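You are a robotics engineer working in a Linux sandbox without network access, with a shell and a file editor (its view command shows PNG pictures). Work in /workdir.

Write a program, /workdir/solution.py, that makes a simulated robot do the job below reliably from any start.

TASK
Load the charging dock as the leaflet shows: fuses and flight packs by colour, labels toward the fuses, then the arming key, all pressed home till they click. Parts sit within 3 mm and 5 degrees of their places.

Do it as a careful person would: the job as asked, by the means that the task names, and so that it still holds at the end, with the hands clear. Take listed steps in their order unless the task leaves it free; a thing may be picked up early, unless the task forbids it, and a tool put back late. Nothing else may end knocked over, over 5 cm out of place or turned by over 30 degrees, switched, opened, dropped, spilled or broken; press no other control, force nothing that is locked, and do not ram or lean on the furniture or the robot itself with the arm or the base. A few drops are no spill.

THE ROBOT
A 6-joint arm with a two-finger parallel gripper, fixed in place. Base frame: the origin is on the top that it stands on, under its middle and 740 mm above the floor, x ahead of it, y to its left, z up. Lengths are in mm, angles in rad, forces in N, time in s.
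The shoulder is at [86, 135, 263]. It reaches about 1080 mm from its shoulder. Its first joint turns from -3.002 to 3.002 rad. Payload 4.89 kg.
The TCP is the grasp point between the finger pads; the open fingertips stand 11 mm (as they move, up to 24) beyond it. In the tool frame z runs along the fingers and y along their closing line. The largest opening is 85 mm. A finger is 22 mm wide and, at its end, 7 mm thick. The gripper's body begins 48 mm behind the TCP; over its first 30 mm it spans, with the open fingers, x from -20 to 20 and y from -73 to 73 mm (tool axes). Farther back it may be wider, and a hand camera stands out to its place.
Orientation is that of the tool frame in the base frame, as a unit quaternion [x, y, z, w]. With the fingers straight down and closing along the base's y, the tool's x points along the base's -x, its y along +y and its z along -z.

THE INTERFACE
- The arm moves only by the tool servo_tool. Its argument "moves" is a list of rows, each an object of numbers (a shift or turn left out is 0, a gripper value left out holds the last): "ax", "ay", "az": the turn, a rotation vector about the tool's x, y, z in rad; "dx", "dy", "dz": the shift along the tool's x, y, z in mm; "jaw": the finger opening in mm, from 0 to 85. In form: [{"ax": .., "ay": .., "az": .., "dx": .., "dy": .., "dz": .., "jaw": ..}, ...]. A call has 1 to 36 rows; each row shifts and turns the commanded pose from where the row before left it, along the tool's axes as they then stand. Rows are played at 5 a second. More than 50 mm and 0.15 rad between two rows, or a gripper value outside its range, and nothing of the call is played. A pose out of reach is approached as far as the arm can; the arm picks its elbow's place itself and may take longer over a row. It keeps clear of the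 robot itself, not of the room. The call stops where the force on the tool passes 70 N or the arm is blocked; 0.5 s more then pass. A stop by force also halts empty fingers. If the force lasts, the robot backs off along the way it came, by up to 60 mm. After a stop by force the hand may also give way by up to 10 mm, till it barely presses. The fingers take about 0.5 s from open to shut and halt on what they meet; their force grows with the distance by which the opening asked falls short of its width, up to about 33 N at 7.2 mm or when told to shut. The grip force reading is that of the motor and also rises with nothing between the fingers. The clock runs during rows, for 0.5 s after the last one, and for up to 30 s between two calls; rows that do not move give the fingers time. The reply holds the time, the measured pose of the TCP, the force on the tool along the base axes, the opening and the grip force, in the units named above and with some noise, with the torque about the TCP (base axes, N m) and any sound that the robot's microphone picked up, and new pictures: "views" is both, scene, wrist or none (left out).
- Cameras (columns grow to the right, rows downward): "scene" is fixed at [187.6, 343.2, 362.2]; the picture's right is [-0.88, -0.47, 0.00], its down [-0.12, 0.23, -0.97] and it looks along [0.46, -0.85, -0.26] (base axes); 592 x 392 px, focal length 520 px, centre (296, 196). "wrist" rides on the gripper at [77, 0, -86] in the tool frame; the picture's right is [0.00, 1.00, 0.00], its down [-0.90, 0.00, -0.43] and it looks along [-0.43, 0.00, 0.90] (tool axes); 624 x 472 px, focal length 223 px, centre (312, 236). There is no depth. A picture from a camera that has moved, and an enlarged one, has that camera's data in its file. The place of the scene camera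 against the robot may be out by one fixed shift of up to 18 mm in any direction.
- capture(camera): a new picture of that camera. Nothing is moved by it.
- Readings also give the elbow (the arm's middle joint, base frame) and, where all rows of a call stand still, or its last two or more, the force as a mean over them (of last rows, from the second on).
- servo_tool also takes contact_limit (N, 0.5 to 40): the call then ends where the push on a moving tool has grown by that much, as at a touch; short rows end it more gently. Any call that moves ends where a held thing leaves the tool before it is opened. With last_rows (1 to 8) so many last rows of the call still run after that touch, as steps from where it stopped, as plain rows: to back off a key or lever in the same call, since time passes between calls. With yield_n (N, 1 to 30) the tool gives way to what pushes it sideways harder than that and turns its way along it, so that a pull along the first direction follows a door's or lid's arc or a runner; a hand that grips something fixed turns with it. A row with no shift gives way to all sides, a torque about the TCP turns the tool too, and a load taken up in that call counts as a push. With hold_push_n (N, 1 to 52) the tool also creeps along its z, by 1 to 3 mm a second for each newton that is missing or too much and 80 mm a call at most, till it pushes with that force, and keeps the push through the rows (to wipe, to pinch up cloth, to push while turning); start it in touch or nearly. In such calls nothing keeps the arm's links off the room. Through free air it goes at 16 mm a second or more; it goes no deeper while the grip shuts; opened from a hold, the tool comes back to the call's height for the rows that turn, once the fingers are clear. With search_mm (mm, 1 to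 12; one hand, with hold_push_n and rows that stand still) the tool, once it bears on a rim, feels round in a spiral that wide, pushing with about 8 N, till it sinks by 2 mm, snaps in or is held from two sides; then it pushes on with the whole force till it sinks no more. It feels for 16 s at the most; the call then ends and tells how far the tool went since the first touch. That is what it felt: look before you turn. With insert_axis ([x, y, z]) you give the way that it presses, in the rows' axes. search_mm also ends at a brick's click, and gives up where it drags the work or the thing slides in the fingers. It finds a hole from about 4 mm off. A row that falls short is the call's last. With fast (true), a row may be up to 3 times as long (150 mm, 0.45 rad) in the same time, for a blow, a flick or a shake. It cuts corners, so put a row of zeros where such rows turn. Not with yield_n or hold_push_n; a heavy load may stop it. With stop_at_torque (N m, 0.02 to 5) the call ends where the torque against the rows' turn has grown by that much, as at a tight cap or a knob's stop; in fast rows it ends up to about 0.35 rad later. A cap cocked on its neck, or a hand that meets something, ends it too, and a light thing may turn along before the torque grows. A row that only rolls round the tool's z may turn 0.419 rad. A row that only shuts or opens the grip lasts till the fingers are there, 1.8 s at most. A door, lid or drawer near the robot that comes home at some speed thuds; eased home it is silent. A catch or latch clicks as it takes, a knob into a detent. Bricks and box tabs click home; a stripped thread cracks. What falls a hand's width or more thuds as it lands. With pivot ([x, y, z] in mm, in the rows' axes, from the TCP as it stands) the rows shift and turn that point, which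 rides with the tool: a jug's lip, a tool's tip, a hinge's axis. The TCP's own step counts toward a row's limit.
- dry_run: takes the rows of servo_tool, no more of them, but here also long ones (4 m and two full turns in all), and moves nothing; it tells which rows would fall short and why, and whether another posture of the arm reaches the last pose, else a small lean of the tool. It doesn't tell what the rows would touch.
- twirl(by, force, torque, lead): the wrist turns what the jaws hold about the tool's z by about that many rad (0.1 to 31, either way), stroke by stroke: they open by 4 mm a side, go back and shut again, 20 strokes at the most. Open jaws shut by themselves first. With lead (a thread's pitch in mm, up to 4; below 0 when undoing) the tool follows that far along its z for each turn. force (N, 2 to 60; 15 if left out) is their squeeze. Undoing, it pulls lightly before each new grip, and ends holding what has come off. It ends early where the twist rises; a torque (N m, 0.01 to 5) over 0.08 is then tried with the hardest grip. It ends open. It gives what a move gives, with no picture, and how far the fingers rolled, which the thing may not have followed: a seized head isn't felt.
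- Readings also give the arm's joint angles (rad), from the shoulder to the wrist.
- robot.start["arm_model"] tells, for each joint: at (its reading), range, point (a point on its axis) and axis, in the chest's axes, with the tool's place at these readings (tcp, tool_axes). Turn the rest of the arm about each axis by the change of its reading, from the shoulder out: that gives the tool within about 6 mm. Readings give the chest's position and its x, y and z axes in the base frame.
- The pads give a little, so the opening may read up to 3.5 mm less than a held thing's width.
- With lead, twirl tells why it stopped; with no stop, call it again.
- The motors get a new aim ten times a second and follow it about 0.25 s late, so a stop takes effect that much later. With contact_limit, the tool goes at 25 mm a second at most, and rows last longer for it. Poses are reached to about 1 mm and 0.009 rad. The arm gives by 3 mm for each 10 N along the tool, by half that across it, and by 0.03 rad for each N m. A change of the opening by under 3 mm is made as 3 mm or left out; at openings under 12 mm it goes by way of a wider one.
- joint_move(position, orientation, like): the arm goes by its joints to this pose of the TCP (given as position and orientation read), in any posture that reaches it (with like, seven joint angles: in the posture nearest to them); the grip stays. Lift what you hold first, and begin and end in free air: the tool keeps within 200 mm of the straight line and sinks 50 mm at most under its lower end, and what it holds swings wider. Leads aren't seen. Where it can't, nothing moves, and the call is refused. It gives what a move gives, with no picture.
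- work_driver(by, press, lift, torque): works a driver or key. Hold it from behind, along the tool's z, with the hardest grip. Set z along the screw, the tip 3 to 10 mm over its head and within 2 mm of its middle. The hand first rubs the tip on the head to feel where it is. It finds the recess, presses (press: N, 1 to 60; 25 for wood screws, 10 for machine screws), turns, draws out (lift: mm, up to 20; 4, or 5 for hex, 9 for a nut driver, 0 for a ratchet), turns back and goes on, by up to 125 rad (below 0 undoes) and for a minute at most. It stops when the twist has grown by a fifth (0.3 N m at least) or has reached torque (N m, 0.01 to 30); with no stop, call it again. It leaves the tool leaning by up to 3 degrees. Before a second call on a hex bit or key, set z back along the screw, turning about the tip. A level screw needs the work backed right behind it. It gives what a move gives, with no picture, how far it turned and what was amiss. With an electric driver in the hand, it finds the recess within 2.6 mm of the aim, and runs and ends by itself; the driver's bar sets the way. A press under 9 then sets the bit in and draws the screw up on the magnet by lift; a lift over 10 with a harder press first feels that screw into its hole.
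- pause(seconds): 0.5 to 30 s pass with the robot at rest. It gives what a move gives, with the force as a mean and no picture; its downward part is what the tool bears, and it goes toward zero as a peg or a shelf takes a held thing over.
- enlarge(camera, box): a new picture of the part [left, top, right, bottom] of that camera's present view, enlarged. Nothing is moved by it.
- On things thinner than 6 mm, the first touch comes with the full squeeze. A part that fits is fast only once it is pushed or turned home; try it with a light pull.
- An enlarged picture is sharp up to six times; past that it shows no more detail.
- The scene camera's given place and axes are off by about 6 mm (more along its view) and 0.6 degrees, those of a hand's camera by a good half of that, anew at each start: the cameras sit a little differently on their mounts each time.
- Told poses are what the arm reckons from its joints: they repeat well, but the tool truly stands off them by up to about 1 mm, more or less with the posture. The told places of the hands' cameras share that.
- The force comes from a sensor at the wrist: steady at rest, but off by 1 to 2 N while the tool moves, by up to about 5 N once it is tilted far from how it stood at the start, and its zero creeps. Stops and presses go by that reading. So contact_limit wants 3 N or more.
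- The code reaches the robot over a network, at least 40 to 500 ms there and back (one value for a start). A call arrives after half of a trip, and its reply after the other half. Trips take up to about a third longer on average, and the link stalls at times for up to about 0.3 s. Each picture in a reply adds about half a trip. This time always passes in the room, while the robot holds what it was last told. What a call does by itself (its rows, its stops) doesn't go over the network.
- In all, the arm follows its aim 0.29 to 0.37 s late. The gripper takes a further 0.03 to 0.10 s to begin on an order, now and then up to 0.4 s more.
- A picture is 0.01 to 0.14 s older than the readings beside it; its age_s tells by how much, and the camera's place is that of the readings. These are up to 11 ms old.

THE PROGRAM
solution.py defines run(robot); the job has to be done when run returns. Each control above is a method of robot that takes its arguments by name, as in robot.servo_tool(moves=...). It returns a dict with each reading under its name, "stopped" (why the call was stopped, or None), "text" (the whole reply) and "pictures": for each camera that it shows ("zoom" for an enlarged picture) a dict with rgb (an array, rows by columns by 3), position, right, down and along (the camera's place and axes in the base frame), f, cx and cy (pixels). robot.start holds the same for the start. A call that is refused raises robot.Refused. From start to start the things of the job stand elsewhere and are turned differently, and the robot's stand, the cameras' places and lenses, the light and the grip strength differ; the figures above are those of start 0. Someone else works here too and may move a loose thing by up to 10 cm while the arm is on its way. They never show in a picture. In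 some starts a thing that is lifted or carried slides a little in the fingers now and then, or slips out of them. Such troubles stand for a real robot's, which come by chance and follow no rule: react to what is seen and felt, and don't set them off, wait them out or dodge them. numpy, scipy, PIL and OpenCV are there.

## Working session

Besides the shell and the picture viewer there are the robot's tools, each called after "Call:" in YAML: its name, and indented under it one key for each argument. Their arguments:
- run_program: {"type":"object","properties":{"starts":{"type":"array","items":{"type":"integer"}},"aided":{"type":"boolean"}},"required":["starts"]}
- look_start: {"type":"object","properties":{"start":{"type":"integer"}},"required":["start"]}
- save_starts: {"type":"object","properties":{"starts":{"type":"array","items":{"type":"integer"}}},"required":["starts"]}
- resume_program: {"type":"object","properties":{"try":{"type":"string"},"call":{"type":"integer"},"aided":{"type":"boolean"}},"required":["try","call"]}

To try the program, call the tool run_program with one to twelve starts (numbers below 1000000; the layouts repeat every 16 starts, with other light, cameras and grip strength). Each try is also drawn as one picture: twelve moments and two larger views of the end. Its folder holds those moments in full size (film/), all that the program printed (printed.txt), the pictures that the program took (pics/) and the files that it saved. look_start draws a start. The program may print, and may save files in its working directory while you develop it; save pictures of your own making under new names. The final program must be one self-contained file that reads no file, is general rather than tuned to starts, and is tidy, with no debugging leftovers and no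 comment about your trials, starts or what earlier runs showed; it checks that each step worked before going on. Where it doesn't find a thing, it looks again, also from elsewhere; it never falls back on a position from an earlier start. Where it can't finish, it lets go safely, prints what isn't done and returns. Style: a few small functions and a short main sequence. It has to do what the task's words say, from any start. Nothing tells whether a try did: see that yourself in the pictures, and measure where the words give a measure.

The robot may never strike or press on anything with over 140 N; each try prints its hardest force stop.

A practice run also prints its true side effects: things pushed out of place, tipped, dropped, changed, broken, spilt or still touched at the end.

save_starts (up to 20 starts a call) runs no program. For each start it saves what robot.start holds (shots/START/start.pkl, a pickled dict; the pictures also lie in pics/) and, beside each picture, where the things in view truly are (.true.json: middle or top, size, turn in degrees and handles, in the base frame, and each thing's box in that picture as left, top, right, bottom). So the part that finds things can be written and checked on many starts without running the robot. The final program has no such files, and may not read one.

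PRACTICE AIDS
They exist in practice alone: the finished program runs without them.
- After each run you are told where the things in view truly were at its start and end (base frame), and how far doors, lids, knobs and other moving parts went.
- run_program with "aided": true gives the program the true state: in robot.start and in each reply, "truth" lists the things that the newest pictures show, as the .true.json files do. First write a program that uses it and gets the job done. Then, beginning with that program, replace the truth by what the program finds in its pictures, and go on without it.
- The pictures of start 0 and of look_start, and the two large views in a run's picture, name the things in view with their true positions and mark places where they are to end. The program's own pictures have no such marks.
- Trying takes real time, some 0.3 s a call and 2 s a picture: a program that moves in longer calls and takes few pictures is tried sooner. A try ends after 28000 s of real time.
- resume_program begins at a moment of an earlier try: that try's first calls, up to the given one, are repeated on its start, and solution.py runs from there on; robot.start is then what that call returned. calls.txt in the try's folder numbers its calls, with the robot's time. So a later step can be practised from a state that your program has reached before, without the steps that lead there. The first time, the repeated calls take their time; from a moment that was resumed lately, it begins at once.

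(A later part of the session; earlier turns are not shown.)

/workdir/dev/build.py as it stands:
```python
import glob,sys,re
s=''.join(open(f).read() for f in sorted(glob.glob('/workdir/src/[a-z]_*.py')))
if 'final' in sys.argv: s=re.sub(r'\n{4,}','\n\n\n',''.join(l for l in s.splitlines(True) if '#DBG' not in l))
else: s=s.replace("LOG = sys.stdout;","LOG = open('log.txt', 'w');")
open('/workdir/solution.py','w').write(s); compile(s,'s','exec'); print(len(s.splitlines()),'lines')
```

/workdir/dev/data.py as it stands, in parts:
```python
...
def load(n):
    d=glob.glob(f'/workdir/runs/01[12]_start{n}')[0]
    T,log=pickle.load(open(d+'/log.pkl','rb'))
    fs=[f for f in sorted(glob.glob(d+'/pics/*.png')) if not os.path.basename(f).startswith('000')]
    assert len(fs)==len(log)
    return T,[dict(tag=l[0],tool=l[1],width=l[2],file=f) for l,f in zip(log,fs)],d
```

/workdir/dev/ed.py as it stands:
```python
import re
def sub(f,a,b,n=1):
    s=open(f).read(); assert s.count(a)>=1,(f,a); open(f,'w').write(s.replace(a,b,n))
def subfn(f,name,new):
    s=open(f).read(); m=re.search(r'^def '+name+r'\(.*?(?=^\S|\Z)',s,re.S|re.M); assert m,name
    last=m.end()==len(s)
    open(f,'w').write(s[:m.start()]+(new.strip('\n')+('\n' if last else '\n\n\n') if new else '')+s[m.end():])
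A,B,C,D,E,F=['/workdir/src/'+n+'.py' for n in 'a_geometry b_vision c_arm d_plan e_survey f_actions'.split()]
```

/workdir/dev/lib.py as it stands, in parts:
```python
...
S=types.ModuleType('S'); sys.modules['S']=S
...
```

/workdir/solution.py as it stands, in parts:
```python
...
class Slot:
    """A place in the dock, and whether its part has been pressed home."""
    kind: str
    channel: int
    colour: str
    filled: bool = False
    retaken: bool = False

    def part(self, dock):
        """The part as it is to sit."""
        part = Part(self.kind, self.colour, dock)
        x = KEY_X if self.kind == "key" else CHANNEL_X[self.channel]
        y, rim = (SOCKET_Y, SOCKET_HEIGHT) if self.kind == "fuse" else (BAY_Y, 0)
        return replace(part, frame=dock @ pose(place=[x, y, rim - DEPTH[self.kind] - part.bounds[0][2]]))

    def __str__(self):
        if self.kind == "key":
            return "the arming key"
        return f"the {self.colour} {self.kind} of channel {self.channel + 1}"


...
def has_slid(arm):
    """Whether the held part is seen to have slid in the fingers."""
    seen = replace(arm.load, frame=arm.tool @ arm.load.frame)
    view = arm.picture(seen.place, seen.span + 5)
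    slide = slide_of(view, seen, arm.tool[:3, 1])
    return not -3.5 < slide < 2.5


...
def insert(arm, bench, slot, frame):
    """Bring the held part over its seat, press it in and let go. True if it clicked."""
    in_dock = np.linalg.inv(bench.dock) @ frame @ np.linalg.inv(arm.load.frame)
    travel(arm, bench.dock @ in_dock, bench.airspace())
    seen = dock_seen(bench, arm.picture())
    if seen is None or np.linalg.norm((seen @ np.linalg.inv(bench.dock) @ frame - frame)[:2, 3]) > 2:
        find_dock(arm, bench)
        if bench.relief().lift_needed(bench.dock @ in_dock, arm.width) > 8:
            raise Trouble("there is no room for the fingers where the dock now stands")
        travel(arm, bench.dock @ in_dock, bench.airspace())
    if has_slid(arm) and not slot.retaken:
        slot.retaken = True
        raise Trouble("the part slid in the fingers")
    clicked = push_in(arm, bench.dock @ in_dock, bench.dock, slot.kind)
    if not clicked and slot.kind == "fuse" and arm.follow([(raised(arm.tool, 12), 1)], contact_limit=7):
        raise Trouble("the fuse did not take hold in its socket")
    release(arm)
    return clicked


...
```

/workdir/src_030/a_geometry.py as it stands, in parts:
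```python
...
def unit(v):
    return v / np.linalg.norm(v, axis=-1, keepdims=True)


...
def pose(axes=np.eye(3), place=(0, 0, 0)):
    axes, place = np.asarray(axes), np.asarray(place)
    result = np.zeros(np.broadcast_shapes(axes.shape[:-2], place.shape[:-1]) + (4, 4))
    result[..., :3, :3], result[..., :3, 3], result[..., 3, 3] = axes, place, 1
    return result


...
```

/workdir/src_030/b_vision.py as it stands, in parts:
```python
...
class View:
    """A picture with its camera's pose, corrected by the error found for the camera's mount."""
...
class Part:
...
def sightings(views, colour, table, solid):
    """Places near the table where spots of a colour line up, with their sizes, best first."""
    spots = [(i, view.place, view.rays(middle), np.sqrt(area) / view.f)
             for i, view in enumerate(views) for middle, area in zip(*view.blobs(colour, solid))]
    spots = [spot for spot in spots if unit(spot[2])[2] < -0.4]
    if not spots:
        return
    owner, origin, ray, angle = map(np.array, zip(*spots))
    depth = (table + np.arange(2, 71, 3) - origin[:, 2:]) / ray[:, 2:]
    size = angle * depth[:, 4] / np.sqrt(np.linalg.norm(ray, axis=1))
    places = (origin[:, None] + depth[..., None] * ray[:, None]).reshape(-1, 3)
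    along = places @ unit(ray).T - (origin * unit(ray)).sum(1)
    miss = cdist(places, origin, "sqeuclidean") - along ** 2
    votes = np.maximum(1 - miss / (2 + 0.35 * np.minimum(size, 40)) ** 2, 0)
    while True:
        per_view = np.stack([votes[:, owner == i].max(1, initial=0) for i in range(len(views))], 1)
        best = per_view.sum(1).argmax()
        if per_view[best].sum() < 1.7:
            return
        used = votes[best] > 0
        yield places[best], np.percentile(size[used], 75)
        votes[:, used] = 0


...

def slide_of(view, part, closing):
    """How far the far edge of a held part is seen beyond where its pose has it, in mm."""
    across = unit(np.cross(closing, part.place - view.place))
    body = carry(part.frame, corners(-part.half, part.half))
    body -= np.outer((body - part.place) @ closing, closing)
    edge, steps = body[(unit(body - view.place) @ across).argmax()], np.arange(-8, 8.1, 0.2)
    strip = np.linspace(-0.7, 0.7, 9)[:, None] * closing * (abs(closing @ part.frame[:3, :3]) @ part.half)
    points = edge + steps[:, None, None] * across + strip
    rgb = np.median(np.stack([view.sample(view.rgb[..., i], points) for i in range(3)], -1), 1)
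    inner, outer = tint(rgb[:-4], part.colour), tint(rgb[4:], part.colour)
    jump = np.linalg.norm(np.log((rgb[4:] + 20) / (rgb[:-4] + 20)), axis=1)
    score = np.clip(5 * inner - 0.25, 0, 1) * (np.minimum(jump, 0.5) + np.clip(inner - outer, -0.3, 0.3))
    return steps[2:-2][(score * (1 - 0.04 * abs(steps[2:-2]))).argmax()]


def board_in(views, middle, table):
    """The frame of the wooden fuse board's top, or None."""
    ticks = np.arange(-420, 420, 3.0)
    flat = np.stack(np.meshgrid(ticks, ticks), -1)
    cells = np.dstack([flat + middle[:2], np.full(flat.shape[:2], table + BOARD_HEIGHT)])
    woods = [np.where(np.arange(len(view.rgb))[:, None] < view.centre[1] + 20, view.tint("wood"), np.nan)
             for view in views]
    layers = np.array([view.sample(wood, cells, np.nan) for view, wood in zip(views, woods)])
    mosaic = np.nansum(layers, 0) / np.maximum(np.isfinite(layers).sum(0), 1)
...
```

View /workdir/dev/v211b.png

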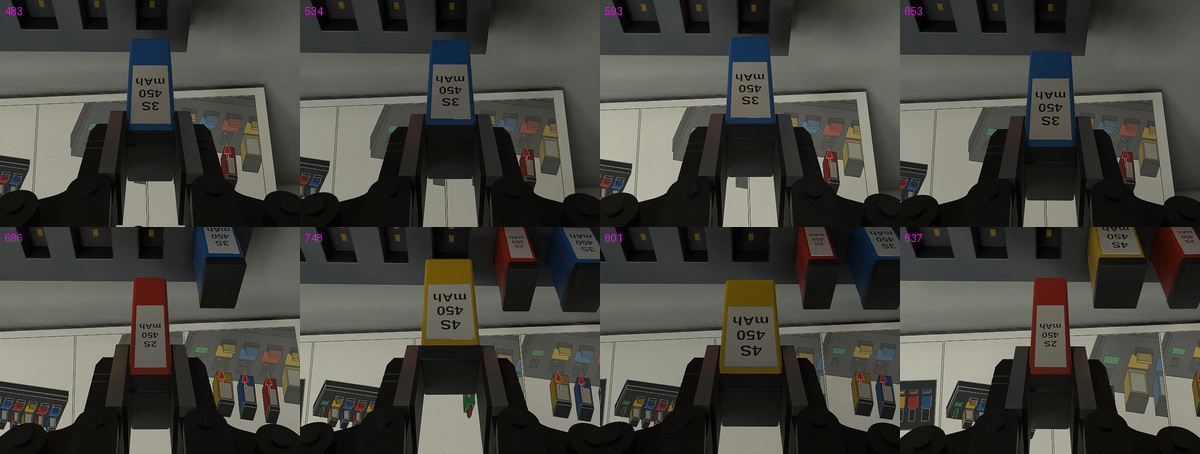

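```bash
cd /workdir/dev && cat > t50.py <<'E'
from lib import *
import gzip,inspect,re
src=open('/workdir/src/b_vision.py').read()
f=src[src.index('def slide_of'):src.index('def board_in')]
f=f.replace('    return steps[2:-2][(score * (1 - 0.04 * abs(steps[2:-2]))).argmax()]','    s=score * (1 - 0.04 * abs(steps[2:-2])); return steps[2:-2][s.argmax()], s.max()').replace('def slide_of','def slide2')
exec(f,S.__dict__)
rows=[]
for p in sorted(glob.glob('/workdir/runs/0[123]*/dump.pkl.gz')):
    try: D=pickle.load(gzip.open(p))
    except Exception as e: continue
    for d in D:
        if 'camera' not in d: continue
        v=S.View.__new__(S.View); v.frame=d['camera']; v.place=v.frame[:3,3]; v.f=d['f']; v.centre=d['centre']; v.rgb=np.float32(d['rgb'])
        part=S.Part(d['kind'],d['colour'],d['tool']@d['load'])
        a=S.slide2(v,part,d['tool'][:3,1])
        # the same picture with the part taken to be 10 or 13 mm farther in, or 10 farther out, as seen
        closing=d['tool'][:3,1]; across=S.unit(np.cross(closing,part.place-v.place)); out=[]
        for k in (-10,-13,10):
            q=S.replace(part,frame=S.pose(place=k*across)@part.frame); out+=S.slide2(v,q,closing)
        rows.append((p.split('/')[3],d['kind'],*a,*out))
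pickle.dump(rows,open('t50.pkl','wb'))
A=np.array([r[2:] for r in rows]); ok=lambda s:(s>-3.5)&(s<2.5)
good=ok(A[:,0]); print(len(A),'in range',good.sum())
for kind in('fuse','pack','key'):
    m=np.array([r[1]==kind for r in rows])&good
    print(kind,m.sum(),'score pct',np.percentile(A[m,1],[0,0.5,1,2,5,50]))
    for i,k in zip((2,4,6),(-10,-13,10)):
        miss=ok(A[m,i]); print('   shift',k,'missed',miss.mean().round(2),[ (t,(miss&(A[m,i+1]>t)).mean().round(2)) for t in (0.03,0.06,0.1,0.15)])
E
timeout 550 python3 t50.py | sed 's/np.float64//g'
```

```text
955 in range 952
fuse 509 score pct [0.43 0.47 0.5  0.55 0.65 0.78]
   shift -10 missed 0.76 [(0.03, (0.76)), (0.06, (0.76)), (0.1, (0.76)), (0.15, (0.76))]
   shift -13 missed 0.65 [(0.03, (0.65)), (0.06, (0.65)), (0.1, (0.64)), (0.15, (0.61))]
   shift 10 missed 0.15 [(0.03, (0.11)), (0.06, (0.1)), (0.1, (0.08)), (0.15, (0.07))]
pack 372 score pct [0.24 0.32 0.48 0.58 0.74 0.79]
   shift -10 missed 0.68 [(0.03, (0.65)), (0.06, (0.45)), (0.1, (0.35)), (0.15, (0.29))]
   shift -13 missed 0.55 [(0.03, (0.52)), (0.06, (0.34)), (0.1, (0.24)), (0.15, (0.21))]
   shift 10 missed 0.12 [(0.03, (0.08)), (0.06, (0.05)), (0.1, (0.02)), (0.15, (0.02))]
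key 71 score pct [0.61 0.63 0.64 0.67 0.73 0.79]
   shift -10 missed 0.18 [(0.03, (0.15)), (0.06, (0.11)), (0.1, (0.06)), (0.15, (0.04))]
   shift -13 missed 0.31 [(0.03, (0.28)), (0.06, (0.24)), (0.1, (0.2)), (0.15, (0.2))]
   shift 10 missed 0.0 [(0.03, (0.0)), (0.06, (0.0)), (0.1, (0.0)), (0.15, (0.0))]
```

```bash
cd /workdir/dev && cat > t51.py <<'E'
from lib import *
import gzip
src=open('/workdir/src/b_vision.py').read()
f0=src[src.index('def slide_of'):src.index('def board_in')]
f0=f0.replace('    return steps[2:-2][(score * (1 - 0.04 * abs(steps[2:-2]))).argmax()]','    s=score * (1 - WT * abs(steps[2:-2])); return steps[2:-2][s.argmax()], s.max()')
V={'a':(8,8,0.04),'b':(8,16,0.04),'c':(12,16,0.03),'d':(8,16,0.02)}
for k,(lo,hi,w) in V.items(): exec(f0.replace('def slide_of','def slide_'+k).replace('np.arange(-8, 8.1, 0.2)',f'np.arange(-{lo}, {hi}.1, 0.2)').replace('WT',str(w)),S.__dict__)
K=(0,-5,-8,-10,-13,6,10); rows=[]; kinds=[]
for p in sorted(glob.glob('/workdir/runs/0[123]*/dump.pkl.gz')):
    try: D=pickle.load(gzip.open(p))
    except Exception as e: continue
    for d in D:
        if 'camera' not in d: continue
        v=S.View.__new__(S.View); v.frame=d['camera']; v.place=v.frame[:3,3]; v.f=d['f']; v.centre=d['centre']; v.rgb=np.float32(d['rgb'])
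        part=S.Part(d['kind'],d['colour'],d['tool']@d['load']); closing=d['tool'][:3,1]; across=S.unit(np.cross(closing,part.place-v.place))
        rows.append([[getattr(S,'slide_'+n)(v,S.replace(part,frame=S.pose(place=k*across)@part.frame),closing) for k in K] for n in V]); kinds.append(d['kind'])
A=np.array(rows); kinds=np.array(kinds); ok=(A[...,0]>-3.5)&(A[...,0]<2.5); good=ok[:,0,0]
print('passes as not slid, %; shifts',K)
for kind in('fuse','pack','key'):
    m=(kinds==kind)&good
    for i,n in enumerate(V):
        for t in (0,0.3,0.4): print(kind,n,t,(100*(ok[m,i]&(A[m,i,:,1]>t)).mean(0)).round(1))
E
timeout 570 python3 t51.py
```

```text
passes as not slid, %; shifts (0, -5, -8, -10, -13, 6, 10)
fuse a 0 [100.   11.   64.4  75.6  65.4   1.8  14.7]
fuse a 0.3 [100.   11.   64.2  74.3  55.6   1.8   5.9]
fuse a 0.4 [100.   11.   62.7  72.5  53.6   1.8   5.9]
fuse b 0 [99.8 11.  23.2 67.4 54.4  1.8 14.5]
fuse b 0.3 [99.8 11.  23.2 67.4 54.4  1.8  5.9]
fuse b 0.4 [99.8 11.  23.2 67.4 53.6  1.8  5.9]
fuse c 0 [98.4  9.2 10.2 37.3 46.2  1.8  5.3]
fuse c 0.3 [98.4  9.2 10.2 37.3 46.2  1.8  5.3]
fuse c 0.4 [98.4  9.2 10.2 37.3 46.2  1.8  5.3]
fuse d 0 [97.6  6.7  4.9 11.  16.1  1.6 14.1]
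fuse d 0.3 [97.6  6.7  4.9 11.  16.1  1.6  5.7]
fuse d 0.4 [97.6  6.7  4.9 11.  16.1  1.6  5.5]
pack a 0 [100.    0.   14.   67.7  55.4   0.   11.6]
pack a 0.3 [99.5  0.   0.5  6.5  3.2  0.   1.1]
pack a 0.4 [99.2  0.   0.   0.   0.   0.   0.8]
pack b 0 [100.    0.    0.3   0.3   0.    0.    9.7]
pack b 0.3 [99.5  0.   0.   0.   0.   0.   1.1]
pack b 0.4 [99.2  0.   0.   0.   0.   0.   0.8]
pack c 0 [100.    0.    0.    0.3   0.    0.    0. ]
pack c 0.3 [99.5  0.   0.   0.   0.   0.   0. ]
pack c 0.4 [99.2  0.   0.   0.   0.   0.   0. ]
pack d 0 [100.    0.    0.    0.    0.    0.    8.9]
pack d 0.3 [99.5  0.   0.   0.   0.   0.   1.1]
pack d 0.4 [99.2  0.   0.   0.   0.   0.   0.8]
key a 0 [100.    0.    0.   18.3  31.    0.    0. ]
key a 0.3 [100.    0.    0.    4.2  18.3   0.    0. ]
key a 0.4 [100.    0.    0.    4.2  15.5   0.    0. ]
key b 0 [100.    0.    0.    4.2  15.5   0.    0. ]
key b 0.3 [100.    0.    0.    4.2  15.5   0.    0. ]
key b 0.4 [100.    0.    0.    4.2  15.5   0.    0. ]
key c 0 [100.    0.    0.    2.8  12.7   0.    0. ]
key c 0.3 [100.    0.    0.    2.8  12.7   0.    0. ]
key c 0.4 [100.    0.    0.    2.8  12.7   0.    0. ]
key d 0 [100.   0.   0.   0.   7.   0.   0.]
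key d 0.3 [100.   0.   0.   0.   7.   0.   0.]
key d 0.4 [100.   0.   0.   0.   7.   0.   0.]
```

```bash
cd /workdir/dev && sed -i "s/^V=.*/V={'a':(8,8,0.04),'e':(12,16,0.04)}/; s/for t in (0,0.3,0.4)/for t in (0,)/" t51.py && timeout 500 python3 t51.py && python3 - <<'E'
from ed import *
sub(B,'np.arange(-8, 8.1, 0.2)','np.arange(-12, 16.1, 0.2)')
sub(D,'    retaken: bool = False\n','    retakes: int = 0\n')
sub(F,'''    if has_slid(arm) and not slot.retaken:
        slot.retaken = True
''','''    if has_slid(arm) and slot.retakes < 3:
        slot.retakes += 1
''')
E
cd /workdir && python3 dev/build.py final && diff final_030.py solution.py; awk 'length>120' solution.py | wc -l; cp solution.py final_033.py
```

```text
passes as not slid, %; shifts (0, -5, -8, -10, -13, 6, 10)
fuse a 0 [100.   11.   64.4  75.6  65.4   1.8  14.7]
fuse e 0 [99.8 11.  23.2 67.4 53.6  1.8  5.7]
pack a 0 [100.    0.   14.   67.7  55.4   0.   11.6]
pack e 0 [100.    0.    0.3   0.3   0.    0.    0.8]
key a 0 [100.    0.    0.   18.3  31.    0.    0. ]
key e 0 [100.    0.    0.    4.2  15.5   0.    0. ]
1529 lines
550c550
<     edge, steps = body[(unit(body - view.place) @ across).argmax()], np.arange(-8, 8.1, 0.2)
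---
>     edge, steps = body[(unit(body - view.place) @ across).argmax()], np.arange(-12, 16.1, 0.2)
768c768
<     retaken: bool = False
---
>     retakes: int = 0
1449,1450c1449,1450
<     if has_slid(arm) and not slot.retaken:
<         slot.retaken = True
---
>     if has_slid(arm) and slot.retakes < 3:
>         slot.retakes += 1
0
```

Call:
run_program:
  starts: [304,305,307,309,310,311,313,314,316,317,318,319]

```text
start 304: the program ran to its end; ended at 1360 s after 707 calls; force stops 0; side effects: none; picture: runs/033_start304/film.png
truly, at the start (base frame, mm): charging dock middle [464.0, -521.0, 22.0], turned 142.0 degrees; blue fuse middle [330.0, -391.0, 3.0], turned -58.0 degrees; blue flight pack middle [616.0, -617.0, 29.0], turned 84.0 degrees; red fuse middle [581.0, -292.0, 6.0], turned -135.0 degrees; red flight pack middle [581.0, -374.0, 29.0], turned 80.0 degrees; yellow fuse middle [506.0, -200.0, 3.0], turned 135.0 degrees; yellow flight pack middle [726.0, -539.0, 29.0], turned -12.0 degrees; red fuse middle [425.0, -248.0, 11.0], turned 89.0 degrees; red flight pack middle [601.0, -430.0, 29.0], turned -170.0 degrees; blue fuse middle [552.0, -249.0, 3.0], turned 107.0 degrees; blue flight pack middle [604.0, -327.0, 29.0], turned -13.0 degrees; yellow fuse middle [511.0, -318.0, 11.0], turned 20.0 degrees; yellow flight pack middle [655.0, -500.0, 29.0], turned -146.0 degrees; arming key middle [392.0, -322.0, 21.0], turned -152.0 degrees; dock leaflet middle [252.0, -628.0, 133.0], turned 134.0 degrees
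truly, at the end (base frame, mm): charging dock middle [464.0, -521.0, 22.0], turned 142.0 degrees; blue fuse middle [453.0, -472.0, 46.0], turned -38.0 degrees; blue flight pack middle [530.0, -607.0, 51.0], turned 142.0 degrees; red fuse middle [481.0, -494.0, 46.0], turned -39.0 degrees; red flight pack middle [502.0, -584.0, 52.0], turned 142.0 degrees; yellow fuse middle [425.0, -449.0, 46.0], turned -38.0 degrees; yellow flight pack middle [389.0, -495.0, 51.0], turned 142.0 degrees; red fuse middle [538.0, -539.0, 47.0], turned -38.0 degrees; red flight pack middle [446.0, -540.0, 52.0], turned 142.0 degrees; blue fuse middle [566.0, -561.0, 47.0], turned -38.0 degrees; blue flight pack middle [417.0, -517.0, 51.0], turned 142.0 degrees; yellow fuse middle [510.0, -516.0, 47.0], turned -38.0 degrees; yellow flight pack middle [474.0, -562.0, 51.0], turned 142.0 degrees; arming key middle [360.0, -472.0, 43.0], turned 142.0 degrees; dock leaflet middle [252.0, -628.0, 133.0], turned 134.0 degrees; folded teal t-shirt middle [281.0, -190.0, 31.0], turned 136.0 degrees
The dock is loaded.

start 305: the program ran to its end; ended at 1421 s after 678 calls; force stops 0; side effects: none; picture: runs/033_start305/film.png
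truly, at the start (base frame, mm): charging dock middle [557.0, -360.0, 22.0], turned 132.0 degrees; blue fuse middle [564.0, -190.0, 3.0], turned -97.0 degrees; blue flight pack middle [769.0, -337.0, 29.0], turned -62.0 degrees; red fuse middle [639.0, -171.0, 11.0], turned 169.0 degrees; red flight pack middle [666.0, -278.0, 29.0], turned 63.0 degrees; yellow fuse middle [584.0, 13.0, 3.0], turned -158.0 degrees; yellow flight pack middle [791.0, -410.0, 29.0], turned -84.0 degrees; red fuse middle [565.0, -127.0, 19.0], turned 135.0 degrees; red flight pack middle [707.0, -229.0, 29.0], turned -14.0 degrees; blue fuse middle [634.0, -76.0, 11.0], turned -65.0 degrees; blue flight pack middle [777.0, -231.0, 29.0], turned -114.0 degrees; yellow fuse middle [609.0, -263.0, 3.0], turned 114.0 degrees; yellow flight pack middle [708.0, -331.0, 29.0], turned -114.0 degrees; arming key middle [454.0, -230.0, 21.0], turned -157.0 degrees; folded teal t-shirt middle [422.0, -49.0, 31.0], turned 136.0 degrees; folded teal t-shirt middle [414.0, -46.0, 10.0], turned 134.0 degrees
truly, at the end (base frame, mm): charging dock middle [557.0, -359.0, 22.0], turned 132.0 degrees; blue fuse middle [554.0, -309.0, 47.0], turned -48.0 degrees; blue flight pack middle [511.0, -348.0, 51.0], turned 132.0 degrees; red fuse middle [578.0, -336.0, 47.0], turned -48.0 degrees; red flight pack middle [583.0, -428.0, 51.0], turned 132.0 degrees; yellow fuse middle [530.0, -282.0, 47.0], turned -49.0 degrees; yellow flight pack middle [487.0, -321.0, 51.0], turned 132.0 degrees; red fuse middle [626.0, -389.0, 47.0], turned 132.0 degrees; red flight pack middle [535.0, -375.0, 51.0], turned 133.0 degrees; blue fuse middle [650.0, -416.0, 47.0], turned -48.0 degrees; blue flight pack middle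 [607.0, -455.0, 51.0], turned 132.0 degrees; yellow fuse middle [602.0, -362.0, 47.0], turned -49.0 degrees; yellow flight pack middle [559.0, -401.0, 51.0], turned 132.0 degrees; arming key middle [462.0, -293.0, 43.0], turned 132.0 degrees; folded teal t-shirt middle [423.0, -49.0, 31.0], turned 136.0 degrees; dock leaflet middle [413.0, -539.0, 133.0], turned 134.0 degrees
Trying again for the blue fuse of channel 5: something is in the way.
The dock is loaded.

start 307: the program ran to its end; ended at 1231 s after 730 calls; force stops 0; side effects: none; picture: runs/033_start307/film.png
truly, at the start (base frame, mm): charging dock middle [1017.0, -187.0, -38.0], turned -99.0 degrees; blue fuse middle [855.0, -286.0, -49.0], turned -34.0 degrees; blue flight pack middle [950.0, 27.0, -31.0], turned -119.0 degrees; red fuse middle [743.0, -274.0, -57.0], turned 178.0 degrees; red flight pack middle [837.0, -171.0, -31.0], turned -11.0 degrees; yellow fuse middle [793.0, -348.0, -42.0], turned -172.0 degrees; yellow flight pack middle [728.0, -2.0, -31.0], turned 70.0 degrees; red fuse middle [842.0, -338.0, -49.0], turned -10.0 degrees; red flight pack middle [835.0, -100.0, -31.0], turned -106.0 degrees; blue fuse middle [724.0, -396.0, -57.0], turned -61.0 degrees; blue flight pack middle [733.0, -198.0, -31.0], turned 50.0 degrees; yellow fuse middle [900.0, -137.0, -57.0], turned 42.0 degrees; yellow flight pack middle [908.0, -19.0, -31.0], turned 92.0 degrees; arming key middle [967.0, -352.0, -39.0], turned -37.0 degrees; spare clockwise propeller middle [274.0, 248.0, 7.0], turned -2.0 degrees; propeller tray middle [270.0, 260.0, 9.0], turned 0.0 degrees
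truly, at the end (base frame, mm): charging dock middle [1017.0, -187.0, -38.0], turned -99.0 degrees; blue fuse middle [1002.0, -78.0, -14.0], turned 81.0 degrees; blue flight pack middle [1059.0, -87.0, -9.0], turned -99.0 degrees; red fuse middle [985.0, -184.0, -14.0], turned 81.0 degrees; red flight pack middle [1042.0, -194.0, -9.0], turned -99.0 degrees; yellow fuse middle [990.0, -149.0, -13.0], turned -99.0 degrees; yellow flight pack middle [1031.0, -265.0, -9.0], turned -100.0 degrees; red fuse middle [996.0, -113.0, -14.0], turned 81.0 degrees; red flight pack middle [1053.0, -123.0, -9.0], turned -99.0 degrees; blue fuse middle [979.0, -220.0, -14.0], turned 81.0 degrees; blue flight pack middle [1036.0, -229.0, -9.0], turned -99.0 degrees; yellow fuse middle [973.0, -255.0, -14.0], turned 81.0 degrees; yellow flight pack middle [1048.0, -158.0, -9.0], turned -99.0 degrees; arming key middle [1025.0, -302.0, -17.0], turned -99.0 degrees; dock leaflet middle [1258.0, -220.0, 73.0], turned -95.0 degrees; folded teal t-shirt middle [885.0, -517.0, -29.0], turned -89.0 degrees
The dock is loaded.

start 309: the program ran to its end; ended at 1357 s after 801 calls; force stops 0; side effects: none; picture: runs/033_start309/film.png
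truly, at the start (base frame, mm): charging dock middle [729.0, -70.0, 22.0], turned -180.0 degrees; blue fuse middle [554.0, 28.0, 6.0], turned -15.0 degrees; blue flight pack middle [858.0, 49.0, 29.0], turned -171.0 degrees; red fuse middle [620.0, 121.0, 11.0], turned -112.0 degrees; red flight pack middle [731.0, 48.0, 29.0], turned -136.0 degrees; yellow fuse middle [529.0, 155.0, 3.0], turned -176.0 degrees; yellow flight pack middle [836.0, 145.0, 29.0], turned -139.0 degrees; red fuse middle [521.0, 101.0, 11.0], turned 107.0 degrees; red flight pack middle [781.0, 148.0, 29.0], turned 10.0 degrees; blue fuse middle [634.0, 171.0, 3.0], turned -29.0 degrees; blue flight pack middle [709.0, 160.0, 29.0], turned 177.0 degrees; yellow fuse middle [687.0, 91.0, 10.0], turned 102.0 degrees; yellow flight pack middle [780.0, 54.0, 29.0], turned -180.0 degrees; arming key middle [529.0, -52.0, 21.0], turned -109.0 degrees; folded teal t-shirt middle [383.0, 15.0, 31.0], turned -179.0 degrees; folded teal t-shirt middle [376.0, 11.0, 10.0], turned 179.0 degrees
truly, at the end (base frame, mm): charging dock middle [729.0, -69.0, 22.0], turned -180.0 degrees; blue fuse middle [690.0, -38.0, 46.0], turned 0.0 degrees; blue flight pack middle [690.0, -95.0, 51.0], turned -180.0 degrees; red fuse middle [726.0, -37.0, 47.0], turned -180.0 degrees; red flight pack middle [798.0, -95.0, 52.0], turned 180.0 degrees; yellow fuse middle [761.0, -37.0, 47.0], turned 0.0 degrees; yellow flight pack middle [654.0, -96.0, 51.0], turned -180.0 degrees; red fuse middle [798.0, -37.0, 47.0], turned 0.0 degrees; red flight pack middle [726.0, -95.0, 51.0], turned -180.0 degrees; blue fuse middle [833.0, -37.0, 46.0], turned 0.0 degrees; blue flight pack middle [834.0, -95.0, 51.0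], turned -179.0 degrees; yellow fuse middle [654.0, -38.0, 47.0], turned -180.0 degrees; yellow flight pack middle [762.0, -95.0, 52.0], turned 180.0 degrees; arming key middle [617.0, -96.0, 43.0], turned 0.0 degrees; dock leaflet middle [732.0, -301.0, 133.0], turned 177.0 degrees; folded teal t-shirt middle [383.0, 15.0, 31.0], turned -179.0 degrees
The dock is loaded.

start 310: the program ran to its end; ended at 1129 s after 665 calls; force stops 0; side effects: none; picture: runs/033_start310/film.png
truly, at the start (base frame, mm): charging dock middle [780.0, -175.0, 22.0], turned -2.0 degrees; blue fuse middle [617.0, 10.0, 11.0], turned 9.0 degrees; blue flight pack middle [934.0, -1.0, 29.0], turned -157.0 degrees; red fuse middle [744.0, 62.0, 3.0], turned -94.0 degrees; red flight pack middle [721.0, 1.0, 29.0], turned -15.0 degrees; yellow fuse middle [527.0, 70.0, 3.0], turned 123.0 degrees; yellow flight pack middle [878.0, 3.0, 29.0], turned 76.0 degrees; red fuse middle [583.0, -125.0, 3.0], turned 75.0 degrees; red flight pack middle [887.0, 87.0, 29.0], turned 136.0 degrees; blue fuse middle [676.0, 78.0, 3.0], turned -151.0 degrees; blue flight pack middle [809.0, 19.0, 29.0], turned -134.0 degrees; yellow fuse middle [628.0, -32.0, 11.0], turned 57.0 degrees; yellow flight pack middle [768.0, -74.0, 29.0], turned -124.0 degrees; arming key middle [498.0, -261.0, 21.0], turned -132.0 degrees; folded teal t-shirt middle [383.0, -85.0, 31.0], turned -179.0 degrees; folded teal t-shirt middle [376.0, -89.0, 10.0], turned 179.0 degrees
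truly, at the end (base frame, mm): charging dock middle [780.0, -175.0, 22.0], turned -2.0 degrees; blue fuse middle [674.0, -204.0, 47.0], turned -2.0 degrees; blue flight pack middle [820.0, -151.0, 51.0], turned -2.0 degrees; red fuse middle [781.0, -207.0, 47.0], turned -1.0 degrees; red flight pack middle [712.0, -147.0, 51.0], turned -2.0 degrees; yellow fuse middle [853.0, -210.0, 46.0], turned -1.0 degrees; yellow flight pack middle [748.0, -148.0, 51.0], turned -2.0 degrees; red fuse middle [709.0, -205.0, 47.0], turned -2.0 degrees; red flight pack middle [784.0, -149.0, 52.0], turned -2.0 degrees; blue fuse middle [818.0, -209.0, 46.0], turned -2.0 degrees; blue flight pack middle [676.0, -146.0, 52.0], turned -2.0 degrees; yellow fuse middle [746.0, -206.0, 46.0], turned -2.0 degrees; yellow flight pack middle [856.0, -152.0, 51.0], turned -2.0 degrees; arming key middle [893.0, -153.0, 43.0], turned 178.0 degrees; dock leaflet middle [697.0, -417.0, 133.0], turned 171.0 degrees; folded teal t-shirt middle [383.0, -85.0, 31.0], turned -179.0 degrees
The dock is loaded.

start 311: the program ran to its end; ended at 1836 s after 996 calls; force stops 0; side effects: none; picture: runs/033_start311/film.png
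truly, at the start (base frame, mm): charging dock middle [1009.0, -201.0, -38.0], turned -77.0 degrees; blue fuse middle [880.0, -264.0, -57.0], turned 10.0 degrees; blue flight pack middle [929.0, -18.0, -31.0], turned 51.0 degrees; red fuse middle [799.0, -219.0, -54.0], turned -177.0 degrees; red flight pack middle [818.0, -88.0, -31.0], turned -11.0 degrees; yellow fuse middle [795.0, -331.0, -49.0], turned -114.0 degrees; yellow flight pack middle [761.0, -6.0, -31.0], turned -69.0 degrees; red fuse middle [891.0, -356.0, -57.0], turned 111.0 degrees; red flight pack middle [815.0, -174.0, -31.0], turned 27.0 degrees; blue fuse middle [839.0, -331.0, -49.0], turned -153.0 degrees; blue flight pack middle [755.0, -162.0, -31.0], turned 127.0 degrees; yellow fuse middle [854.0, -219.0, -54.0], turned 175.0 degrees; yellow flight pack middle [878.0, -78.0, -31.0], turned 4.0 degrees; arming key middle [1003.0, -370.0, -39.0], turned 175.0 degrees; duster middle [239.0, 20.0, 4.0], its own corners [[164.0, -74.0, 1.0], [333.0, -63.0, 1.0], [320.0, 116.0, 1.0], [157.0, 103.0, 1.0]], 95% lying open
truly, at the end (base frame, mm): charging dock middle [1009.0, -201.0, -38.0], turned -77.0 degrees; blue fuse middle [986.0, -246.0, -14.0], turned 103.0 degrees; blue flight pack middle [1042.0, -233.0, -9.0], turned -77.0 degrees; red fuse middle [978.0, -211.0, -13.0], turned 103.0 degrees; red flight pack middle [1018.0, -128.0, -9.0], turned -78.0 degrees; yellow fuse middle [994.0, -281.0, -13.0], turned 102.0 degrees; yellow flight pack middle [1027.0, -163.0, -9.0], turned -77.0 degrees; red fuse middle [962.0, -140.0, -14.0], turned 103.0 degrees; red flight pack middle [1035.0, -198.0, -9.0], turned -77.0 degrees; blue fuse middle [954.0, -105.0, -13.0], turned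 -77.0 degrees; blue flight pack middle [1011.0, -93.0, -9.0], turned -77.0 degrees; yellow fuse middle [970.0, -176.0, -14.0], turned 103.0 degrees; yellow flight pack middle [1051.0, -269.0, -9.0], turned -77.0 degrees; arming key middle [1059.0, -305.0, -17.0], turned 103.0 degrees; folded teal t-shirt middle [885.0, -517.0, -29.0], turned -89.0 degrees; folded teal t-shirt middle [889.0, -524.0, -50.0], turned -91.0 degrees
Trying again for the red pack of channel 4: the part slipped from the fingers.
Trying again for the red pack of channel 4: the part slid in the fingers.
Trying again for the yellow pack of channel 6: the part slid in the fingers.
The dock is loaded.

start 313: the program ran to its end; ended at 1142 s after 672 calls; force stops 0; side effects: none; picture: runs/033_start313/film.png
truly, at the start (base frame, mm): charging dock middle [1000.0, -130.0, -38.0], turned 93.0 degrees; blue fuse middle [814.0, -261.0, -49.0], turned -50.0 degrees; blue flight pack middle [811.0, 5.0, -31.0], turned 84.0 degrees; red fuse middle [734.0, -188.0, -57.0], turned -102.0 degrees; red flight pack middle [837.0, -180.0, -31.0], turned -138.0 degrees; yellow fuse middle [798.0, -381.0, -49.0], turned 8.0 degrees; yellow flight pack middle [774.0, 56.0, -31.0], turned 92.0 degrees; red fuse middle [840.0, -360.0, -41.0], turned -90.0 degrees; red flight pack middle [747.0, -128.0, -31.0], turned 13.0 degrees; blue fuse middle [757.0, -295.0, -49.0], turned 175.0 degrees; blue flight pack middle [830.0, -51.0, -31.0], turned -68.0 degrees; yellow fuse middle [840.0, -250.0, -41.0], turned -90.0 degrees; yellow flight pack middle [860.0, -115.0, -31.0], turned 59.0 degrees; arming key middle [987.0, -298.0, -39.0], turned -28.0 degrees; spare clockwise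 propeller middle [266.0, 204.0, 7.0], turned -8.0 degrees; spare anticlockwise propeller middle [270.0, 226.0, 7.0], turned -5.0 degrees
truly, at the end (base frame, mm): charging dock middle [1000.0, -130.0, -38.0], turned 93.0 degrees; blue fuse middle [1037.0, -232.0, -14.0], turned 93.0 degrees; blue flight pack middle [979.0, -236.0, -9.0], turned 93.0 degrees; red fuse middle [1032.0, -125.0, -13.0], turned 92.0 degrees; red flight pack middle [974.0, -128.0, -9.0], turned 93.0 degrees; yellow fuse middle [1029.0, -53.0, -14.0], turned 93.0 degrees; yellow flight pack middle [976.0, -164.0, -9.0], turned 93.0 degrees; red fuse middle [1035.0, -197.0, -14.0], turned -87.0 degrees; red flight pack middle [977.0, -199.0, -9.0], turned 93.0 degrees; blue fuse middle [1030.0, -89.0, -13.0], turned 93.0 degrees; blue flight pack middle [972.0, -92.0, -9.0], turned 93.0 degrees; yellow fuse middle [1034.0, -160.0, -14.0], turned -87.0 degrees; yellow flight pack middle [971.0, -56.0, -9.0], turned 93.0 degrees; arming key middle [969.0, -19.0, -17.0], turned -87.0 degrees; dock leaflet middle [1233.0, -184.0, 73.0], turned -97.0 degrees; folded teal t-shirt middle [885.0, -517.0, -29.0], turned -89.0 degrees
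The dock is loaded.

start 314: the program ran to its end; ended at 1969 s after 993 calls; force stops 0; side effects: none; picture: runs/033_start314/film.png
truly, at the start (base frame, mm): charging dock middle [787.0, -62.0, 22.0], turned -1.0 degrees; blue fuse middle [637.0, 86.0, 11.0], turned -77.0 degrees; blue flight pack middle [984.0, -23.0, 29.0], turned -42.0 degrees; red fuse middle [757.0, 143.0, 3.0], turned 3.0 degrees; red flight pack middle [786.0, 92.0, 29.0], turned -105.0 degrees; yellow fuse middle [578.0, 228.0, 3.0], turned -54.0 degrees; yellow flight pack middle [950.0, 136.0, 29.0], turned 92.0 degrees; red fuse middle [608.0, 97.0, 11.0], turned 146.0 degrees; red flight pack middle [900.0, 227.0, 29.0], turned -81.0 degrees; blue fuse middle [655.0, 188.0, 11.0], turned -177.0 degrees; blue flight pack middle [849.0, 117.0, 29.0], turned 108.0 degrees; yellow fuse middle [724.0, 70.0, 3.0], turned -121.0 degrees; yellow flight pack middle [854.0, 65.0, 29.0], turned 107.0 degrees; arming key middle [616.0, -81.0, 21.0], turned 155.0 degrees; folded teal t-shirt middle [433.0, 65.0, 31.0], turned -179.0 degrees; folded teal t-shirt middle [426.0, 61.0, 10.0], turned 179.0 degrees
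truly, at the end (base frame, mm): charging dock middle [787.0, -63.0, 22.0], turned -1.0 degrees; blue fuse middle [825.0, -95.0, 46.0], turned -1.0 degrees; blue flight pack middle [683.0, -34.0, 51.0], turned -1.0 degrees; red fuse middle [718.0, -93.0, 47.0], turned 0.0 degrees; red flight pack middle [791.0, -37.0, 51.0], turned -1.0 degrees; yellow fuse middle [754.0, -94.0, 47.0], turned -1.0 degrees; yellow flight pack middle [755.0, -36.0, 51.0], turned -1.0 degrees; red fuse middle [790.0, -95.0, 46.0], turned -1.0 degrees; red flight pack middle [719.0, -35.0, 52.0], turned -2.0 degrees; blue fuse middle [682.0, -93.0, 47.0], turned -1.0 degrees; blue flight pack middle [827.0, -37.0, 51.0], turned -1.0 degrees; yellow fuse middle [862.0, -96.0, 47.0], turned 179.0 degrees; yellow flight pack middle [862.0, -38.0, 51.0], turned -1.0 degrees; arming key middle [900.0, -39.0, 43.0], turned 179.0 degrees; dock leaflet middle [807.0, -266.0, 133.0], turned -176.0 degrees; folded teal t-shirt middle [433.0, 65.0, 31.0], turned -179.0 degrees
Trying again for the red fuse of channel 2: the part slipped from the fingers.
Trying again for the yellow fuse of channel 3: the part slipped from the fingers.
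Trying again for the blue fuse of channel 5: the part slipped from the fingers.
Trying again for the blue fuse of channel 5: the part slipped from the fingers.
Trying again for the yellow fuse of channel 6: the yellow fuse is not where it was put.
The dock is loaded.

start 316: the program ran to its end; ended at 1509 s after 834 calls; force stops 0; side effects: none; picture: runs/033_start316/film.png
truly, at the start (base frame, mm): charging dock middle [298.0, -591.0, 22.0], turned 132.0 degrees; blue fuse middle [367.0, -384.0, 11.0], turned 21.0 degrees; blue flight pack middle [419.0, -730.0, 29.0], turned 56.0 degrees; red fuse middle [403.0, -375.0, 19.0], turned 135.0 degrees; red flight pack middle [392.0, -527.0, 29.0], turned 56.0 degrees; yellow fuse middle [313.0, -211.0, 3.0], turned -49.0 degrees; yellow flight pack middle [523.0, -657.0, 29.0], turned -139.0 degrees; red fuse middle [294.0, -393.0, 7.0], turned -42.0 degrees; red flight pack middle [495.0, -524.0, 29.0], turned -123.0 degrees; blue fuse middle [422.0, -338.0, 3.0], turned -152.0 degrees; blue flight pack middle [498.0, -412.0, 29.0], turned 90.0 degrees; yellow fuse middle [361.0, -417.0, 19.0], turned 135.0 degrees; yellow flight pack middle [440.0, -501.0, 29.0], turned 24.0 degrees; arming key middle [171.0, -458.0, 21.0], turned -145.0 degrees
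truly, at the end (base frame, mm): charging dock middle [298.0, -591.0, 22.0], turned 132.0 degrees; blue fuse middle [392.0, -647.0, 47.0], turned -48.0 degrees; blue flight pack middle [253.0, -579.0, 52.0], turned 132.0 degrees; red fuse middle [368.0, -620.0, 47.0], turned 131.0 degrees; red flight pack middle [325.0, -659.0, 51.0], turned 132.0 degrees; yellow fuse middle [271.0, -513.0, 46.0], turned -48.0 degrees; yellow flight pack middle [229.0, -552.0, 51.0], turned 132.0 degrees; red fuse middle [319.0, -566.0, 46.0], turned -48.0 degrees; red flight pack middle [277.0, -606.0, 51.0], turned 131.0 degrees; blue fuse middle [295.0, -540.0, 47.0], turned -48.0 degrees; blue flight pack middle [349.0, -686.0, 51.0], turned 132.0 degrees; yellow fuse middle [343.0, -593.0, 46.0], turned 132.0 degrees; yellow flight pack middle [301.0, -632.0, 51.0], turned 132.0 degrees; arming key middle [204.0, -525.0, 43.0], turned -49.0 degrees; dock leaflet middle [56.0, -658.0, 133.0], turned 146.0 degrees; folded teal t-shirt middle [140.0, -261.0, 31.0], turned 136.0 degrees
The dock is loaded.

start 317: the program ran to its end; ended at 1071 s after 637 calls; force stops 0; side effects: none; picture: runs/033_start317/film.png
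truly, at the start (base frame, mm): charging dock middle [694.0, -122.0, 22.0], turned -174.0 degrees; blue fuse middle [550.0, -7.0, 3.0], turned 157.0 degrees; blue flight pack middle [765.0, 89.0, 29.0], turned 22.0 degrees; red fuse middle [709.0, 158.0, 3.0], turned 57.0 degrees; red flight pack middle [687.0, 1.0, 29.0], turned -32.0 degrees; yellow fuse middle [540.0, 120.0, 19.0], turned 180.0 degrees; yellow flight pack middle [928.0, 91.0, 29.0], turned 11.0 degrees; red fuse middle [559.0, 90.0, 11.0], turned 166.0 degrees; red flight pack middle [786.0, 147.0, 29.0], turned 176.0 degrees; blue fuse middle [586.0, 175.0, 3.0], turned -148.0 degrees; blue flight pack middle [847.0, 91.0, 29.0], turned 43.0 degrees; yellow fuse middle [739.0, 11.0, 3.0], turned -48.0 degrees; yellow flight pack middle [854.0, 30.0, 29.0], turned -42.0 degrees; arming key middle [525.0, -66.0, 21.0], turned -124.0 degrees; folded teal t-shirt middle [383.0, 15.0, 31.0], turned -179.0 degrees; folded teal t-shirt middle [376.0, 11.0, 10.0], turned 179.0 degrees
truly, at the end (base frame, mm): charging dock middle [694.0, -122.0, 22.0], turned -174.0 degrees; blue fuse middle [795.0, -80.0, 47.0], turned 6.0 degrees; blue flight pack middle [658.0, -152.0, 51.0], turned -174.0 degrees; red fuse middle [688.0, -91.0, 46.0], turned 5.0 degrees; red flight pack middle [694.0, -148.0, 52.0], turned -174.0 degrees; yellow fuse middle [723.0, -87.0, 46.0], turned -174.0 degrees; yellow flight pack middle [729.0, -145.0, 51.0], turned -174.0 degrees; red fuse middle [759.0, -83.0, 47.0], turned 6.0 degrees; red flight pack middle [765.0, -141.0, 51.0], turned -174.0 degrees; blue fuse middle [652.0, -95.0, 46.0], turned 6.0 degrees; blue flight pack middle [801.0, -137.0, 51.0], turned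 -174.0 degrees; yellow fuse middle [616.0, -98.0, 46.0], turned 6.0 degrees; yellow flight pack middle [622.0, -156.0, 51.0], turned -174.0 degrees; arming key middle [585.0, -160.0, 43.0], turned -174.0 degrees; folded teal t-shirt middle [383.0, 15.0, 31.0], turned -179.0 degrees; folded teal t-shirt middle [376.0, 11.0, 10.0], turned 179.0 degrees
The dock is loaded.

start 318: the program ran to its end; ended at 1552 s after 741 calls; force stops 0; side effects: none; picture: runs/033_start318/film.png
truly, at the start (base frame, mm): charging dock middle [986.0, -175.0, -38.0], turned -88.0 degrees; blue fuse middle [813.0, -283.0, -49.0], turned 0.0 degrees; blue flight pack middle [886.0, -185.0, -31.0], turned 140.0 degrees; red fuse middle [748.0, -205.0, -57.0], turned -120.0 degrees; red flight pack middle [827.0, -164.0, -31.0], turned -49.0 degrees; yellow fuse middle [713.0, -438.0, -57.0], turned -63.0 degrees; yellow flight pack middle [886.0, 27.0, -31.0], turned 143.0 degrees; red fuse middle [796.0, -344.0, -49.0], turned -80.0 degrees; red flight pack middle [799.0, -33.0, -31.0], turned -48.0 degrees; blue fuse middle [780.0, -305.0, -41.0], turned -90.0 degrees; blue flight pack middle [844.0, -83.0, -31.0], turned -24.0 degrees; yellow fuse middle [881.0, -292.0, -57.0], turned -7.0 degrees; yellow flight pack middle [968.0, -3.0, -31.0], turned -19.0 degrees; arming key middle [925.0, -375.0, -39.0], turned 84.0 degrees
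truly, at the end (base frame, mm): charging dock middle [986.0, -175.0, -38.0], turned -88.0 degrees; blue fuse middle [956.0, -216.0, -14.0], turned 92.0 degrees; blue flight pack middle [1014.0, -212.0, -9.0], turned -88.0 degrees; red fuse middle [952.0, -107.0, -13.0], turned 92.0 degrees; red flight pack middle [1012.0, -177.0, -9.0], turned -88.0 degrees; yellow fuse middle [953.0, -143.0, -13.0], turned 92.0 degrees; yellow flight pack middle [1015.0, -249.0, -9.0], turned -88.0 degrees; red fuse middle [954.0, -179.0, -14.0], turned 92.0 degrees; red flight pack middle [1010.0, -105.0, -9.0], turned -88.0 degrees; blue fuse middle [950.0, -71.0, -14.0], turned -88.0 degrees; blue flight pack middle [1008.0, -69.0, -9.0], turned -88.0 degrees; yellow fuse middle [957.0, -252.0, -14.0], turned 92.0 degrees; yellow flight pack middle [1011.0, -141.0, -9.0], turned -88.0 degrees; arming key middle [1016.0, -286.0, -17.0], turned 92.0 degrees; folded teal t-shirt middle [885.0, -517.0, -29.0], turned -89.0 degrees; dock leaflet middle [1241.0, -192.0, 73.0], turned -88.0 degrees
The dock is loaded.

start 319: the program ran to its end; ended at 1859 s after 1009 calls; force stops 0; side effects: none; picture: runs/033_start319/film.png
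truly, at the start (base frame, mm): charging dock middle [805.0, -201.0, 22.0], turned -176.0 degrees; blue fuse middle [714.0, -51.0, 11.0], turned -118.0 degrees; blue flight pack middle [1052.0, -107.0, 29.0], turned -132.0 degrees; red fuse middle [829.0, 57.0, 3.0], turned -38.0 degrees; red flight pack middle [899.0, -105.0, 29.0], turned 101.0 degrees; yellow fuse middle [649.0, -1.0, 11.0], turned 71.0 degrees; yellow flight pack middle [895.0, -33.0, 29.0], turned -156.0 degrees; red fuse middle [705.0, 1.0, 11.0], turned 150.0 degrees; red flight pack middle [994.0, -36.0, 29.0], turned -108.0 degrees; blue fuse middle [649.0, 70.0, 3.0], turned -16.0 degrees; blue flight pack middle [997.0, 25.0, 29.0], turned 129.0 degrees; yellow fuse middle [773.0, -15.0, 11.0], turned 45.0 degrees; yellow flight pack middle [835.0, -42.0, 29.0], turned 83.0 degrees; arming key middle [708.0, -102.0, 21.0], turned -31.0 degrees; folded teal t-shirt middle [483.0, -85.0, 31.0], turned -179.0 degrees; folded teal t-shirt middle [476.0, -89.0, 10.0], turned 179.0 degrees
truly, at the end (base frame, mm): charging dock middle [805.0, -201.0, 22.0], turned -176.0 degrees; blue fuse middle [907.0, -162.0, 47.0], turned 4.0 degrees; blue flight pack middle [768.0, -230.0, 51.0], turned -176.0 degrees; red fuse middle [871.0, -165.0, 47.0], turned 4.0 degrees; red flight pack middle [876.0, -222.0, 51.0], turned -177.0 degrees; yellow fuse middle [835.0, -167.0, 46.0], turned 4.0 degrees; yellow flight pack middle [840.0, -225.0, 51.0], turned -176.0 degrees; red fuse middle [799.0, -170.0, 47.0], turned 4.0 degrees; red flight pack middle [804.0, -227.0, 51.0], turned -177.0 degrees; blue fuse middle [763.0, -172.0, 46.0], turned 3.0 degrees; blue flight pack middle [912.0, -220.0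, 51.0], turned -176.0 degrees; yellow fuse middle [727.0, -175.0, 46.0], turned 4.0 degrees; yellow flight pack middle [732.0, -232.0, 51.0], turned -176.0 degrees; arming key middle [695.0, -235.0, 43.0], turned 4.0 degrees; folded teal t-shirt middle [483.0, -85.0, 31.0], turned -179.0 degrees; dock leaflet middle [845.0, -424.0, 133.0], turned -180.0 degrees
Trying again for the blue fuse of channel 1: the part slid in the fingers.
Trying again for the red fuse of channel 2: the part slid in the fingers.
Trying again for the red fuse of channel 2: the fingers did not close on the red fuse as they should.
Trying again for the red fuse of channel 2: the part slid in the fingers.
The dock is loaded.
```

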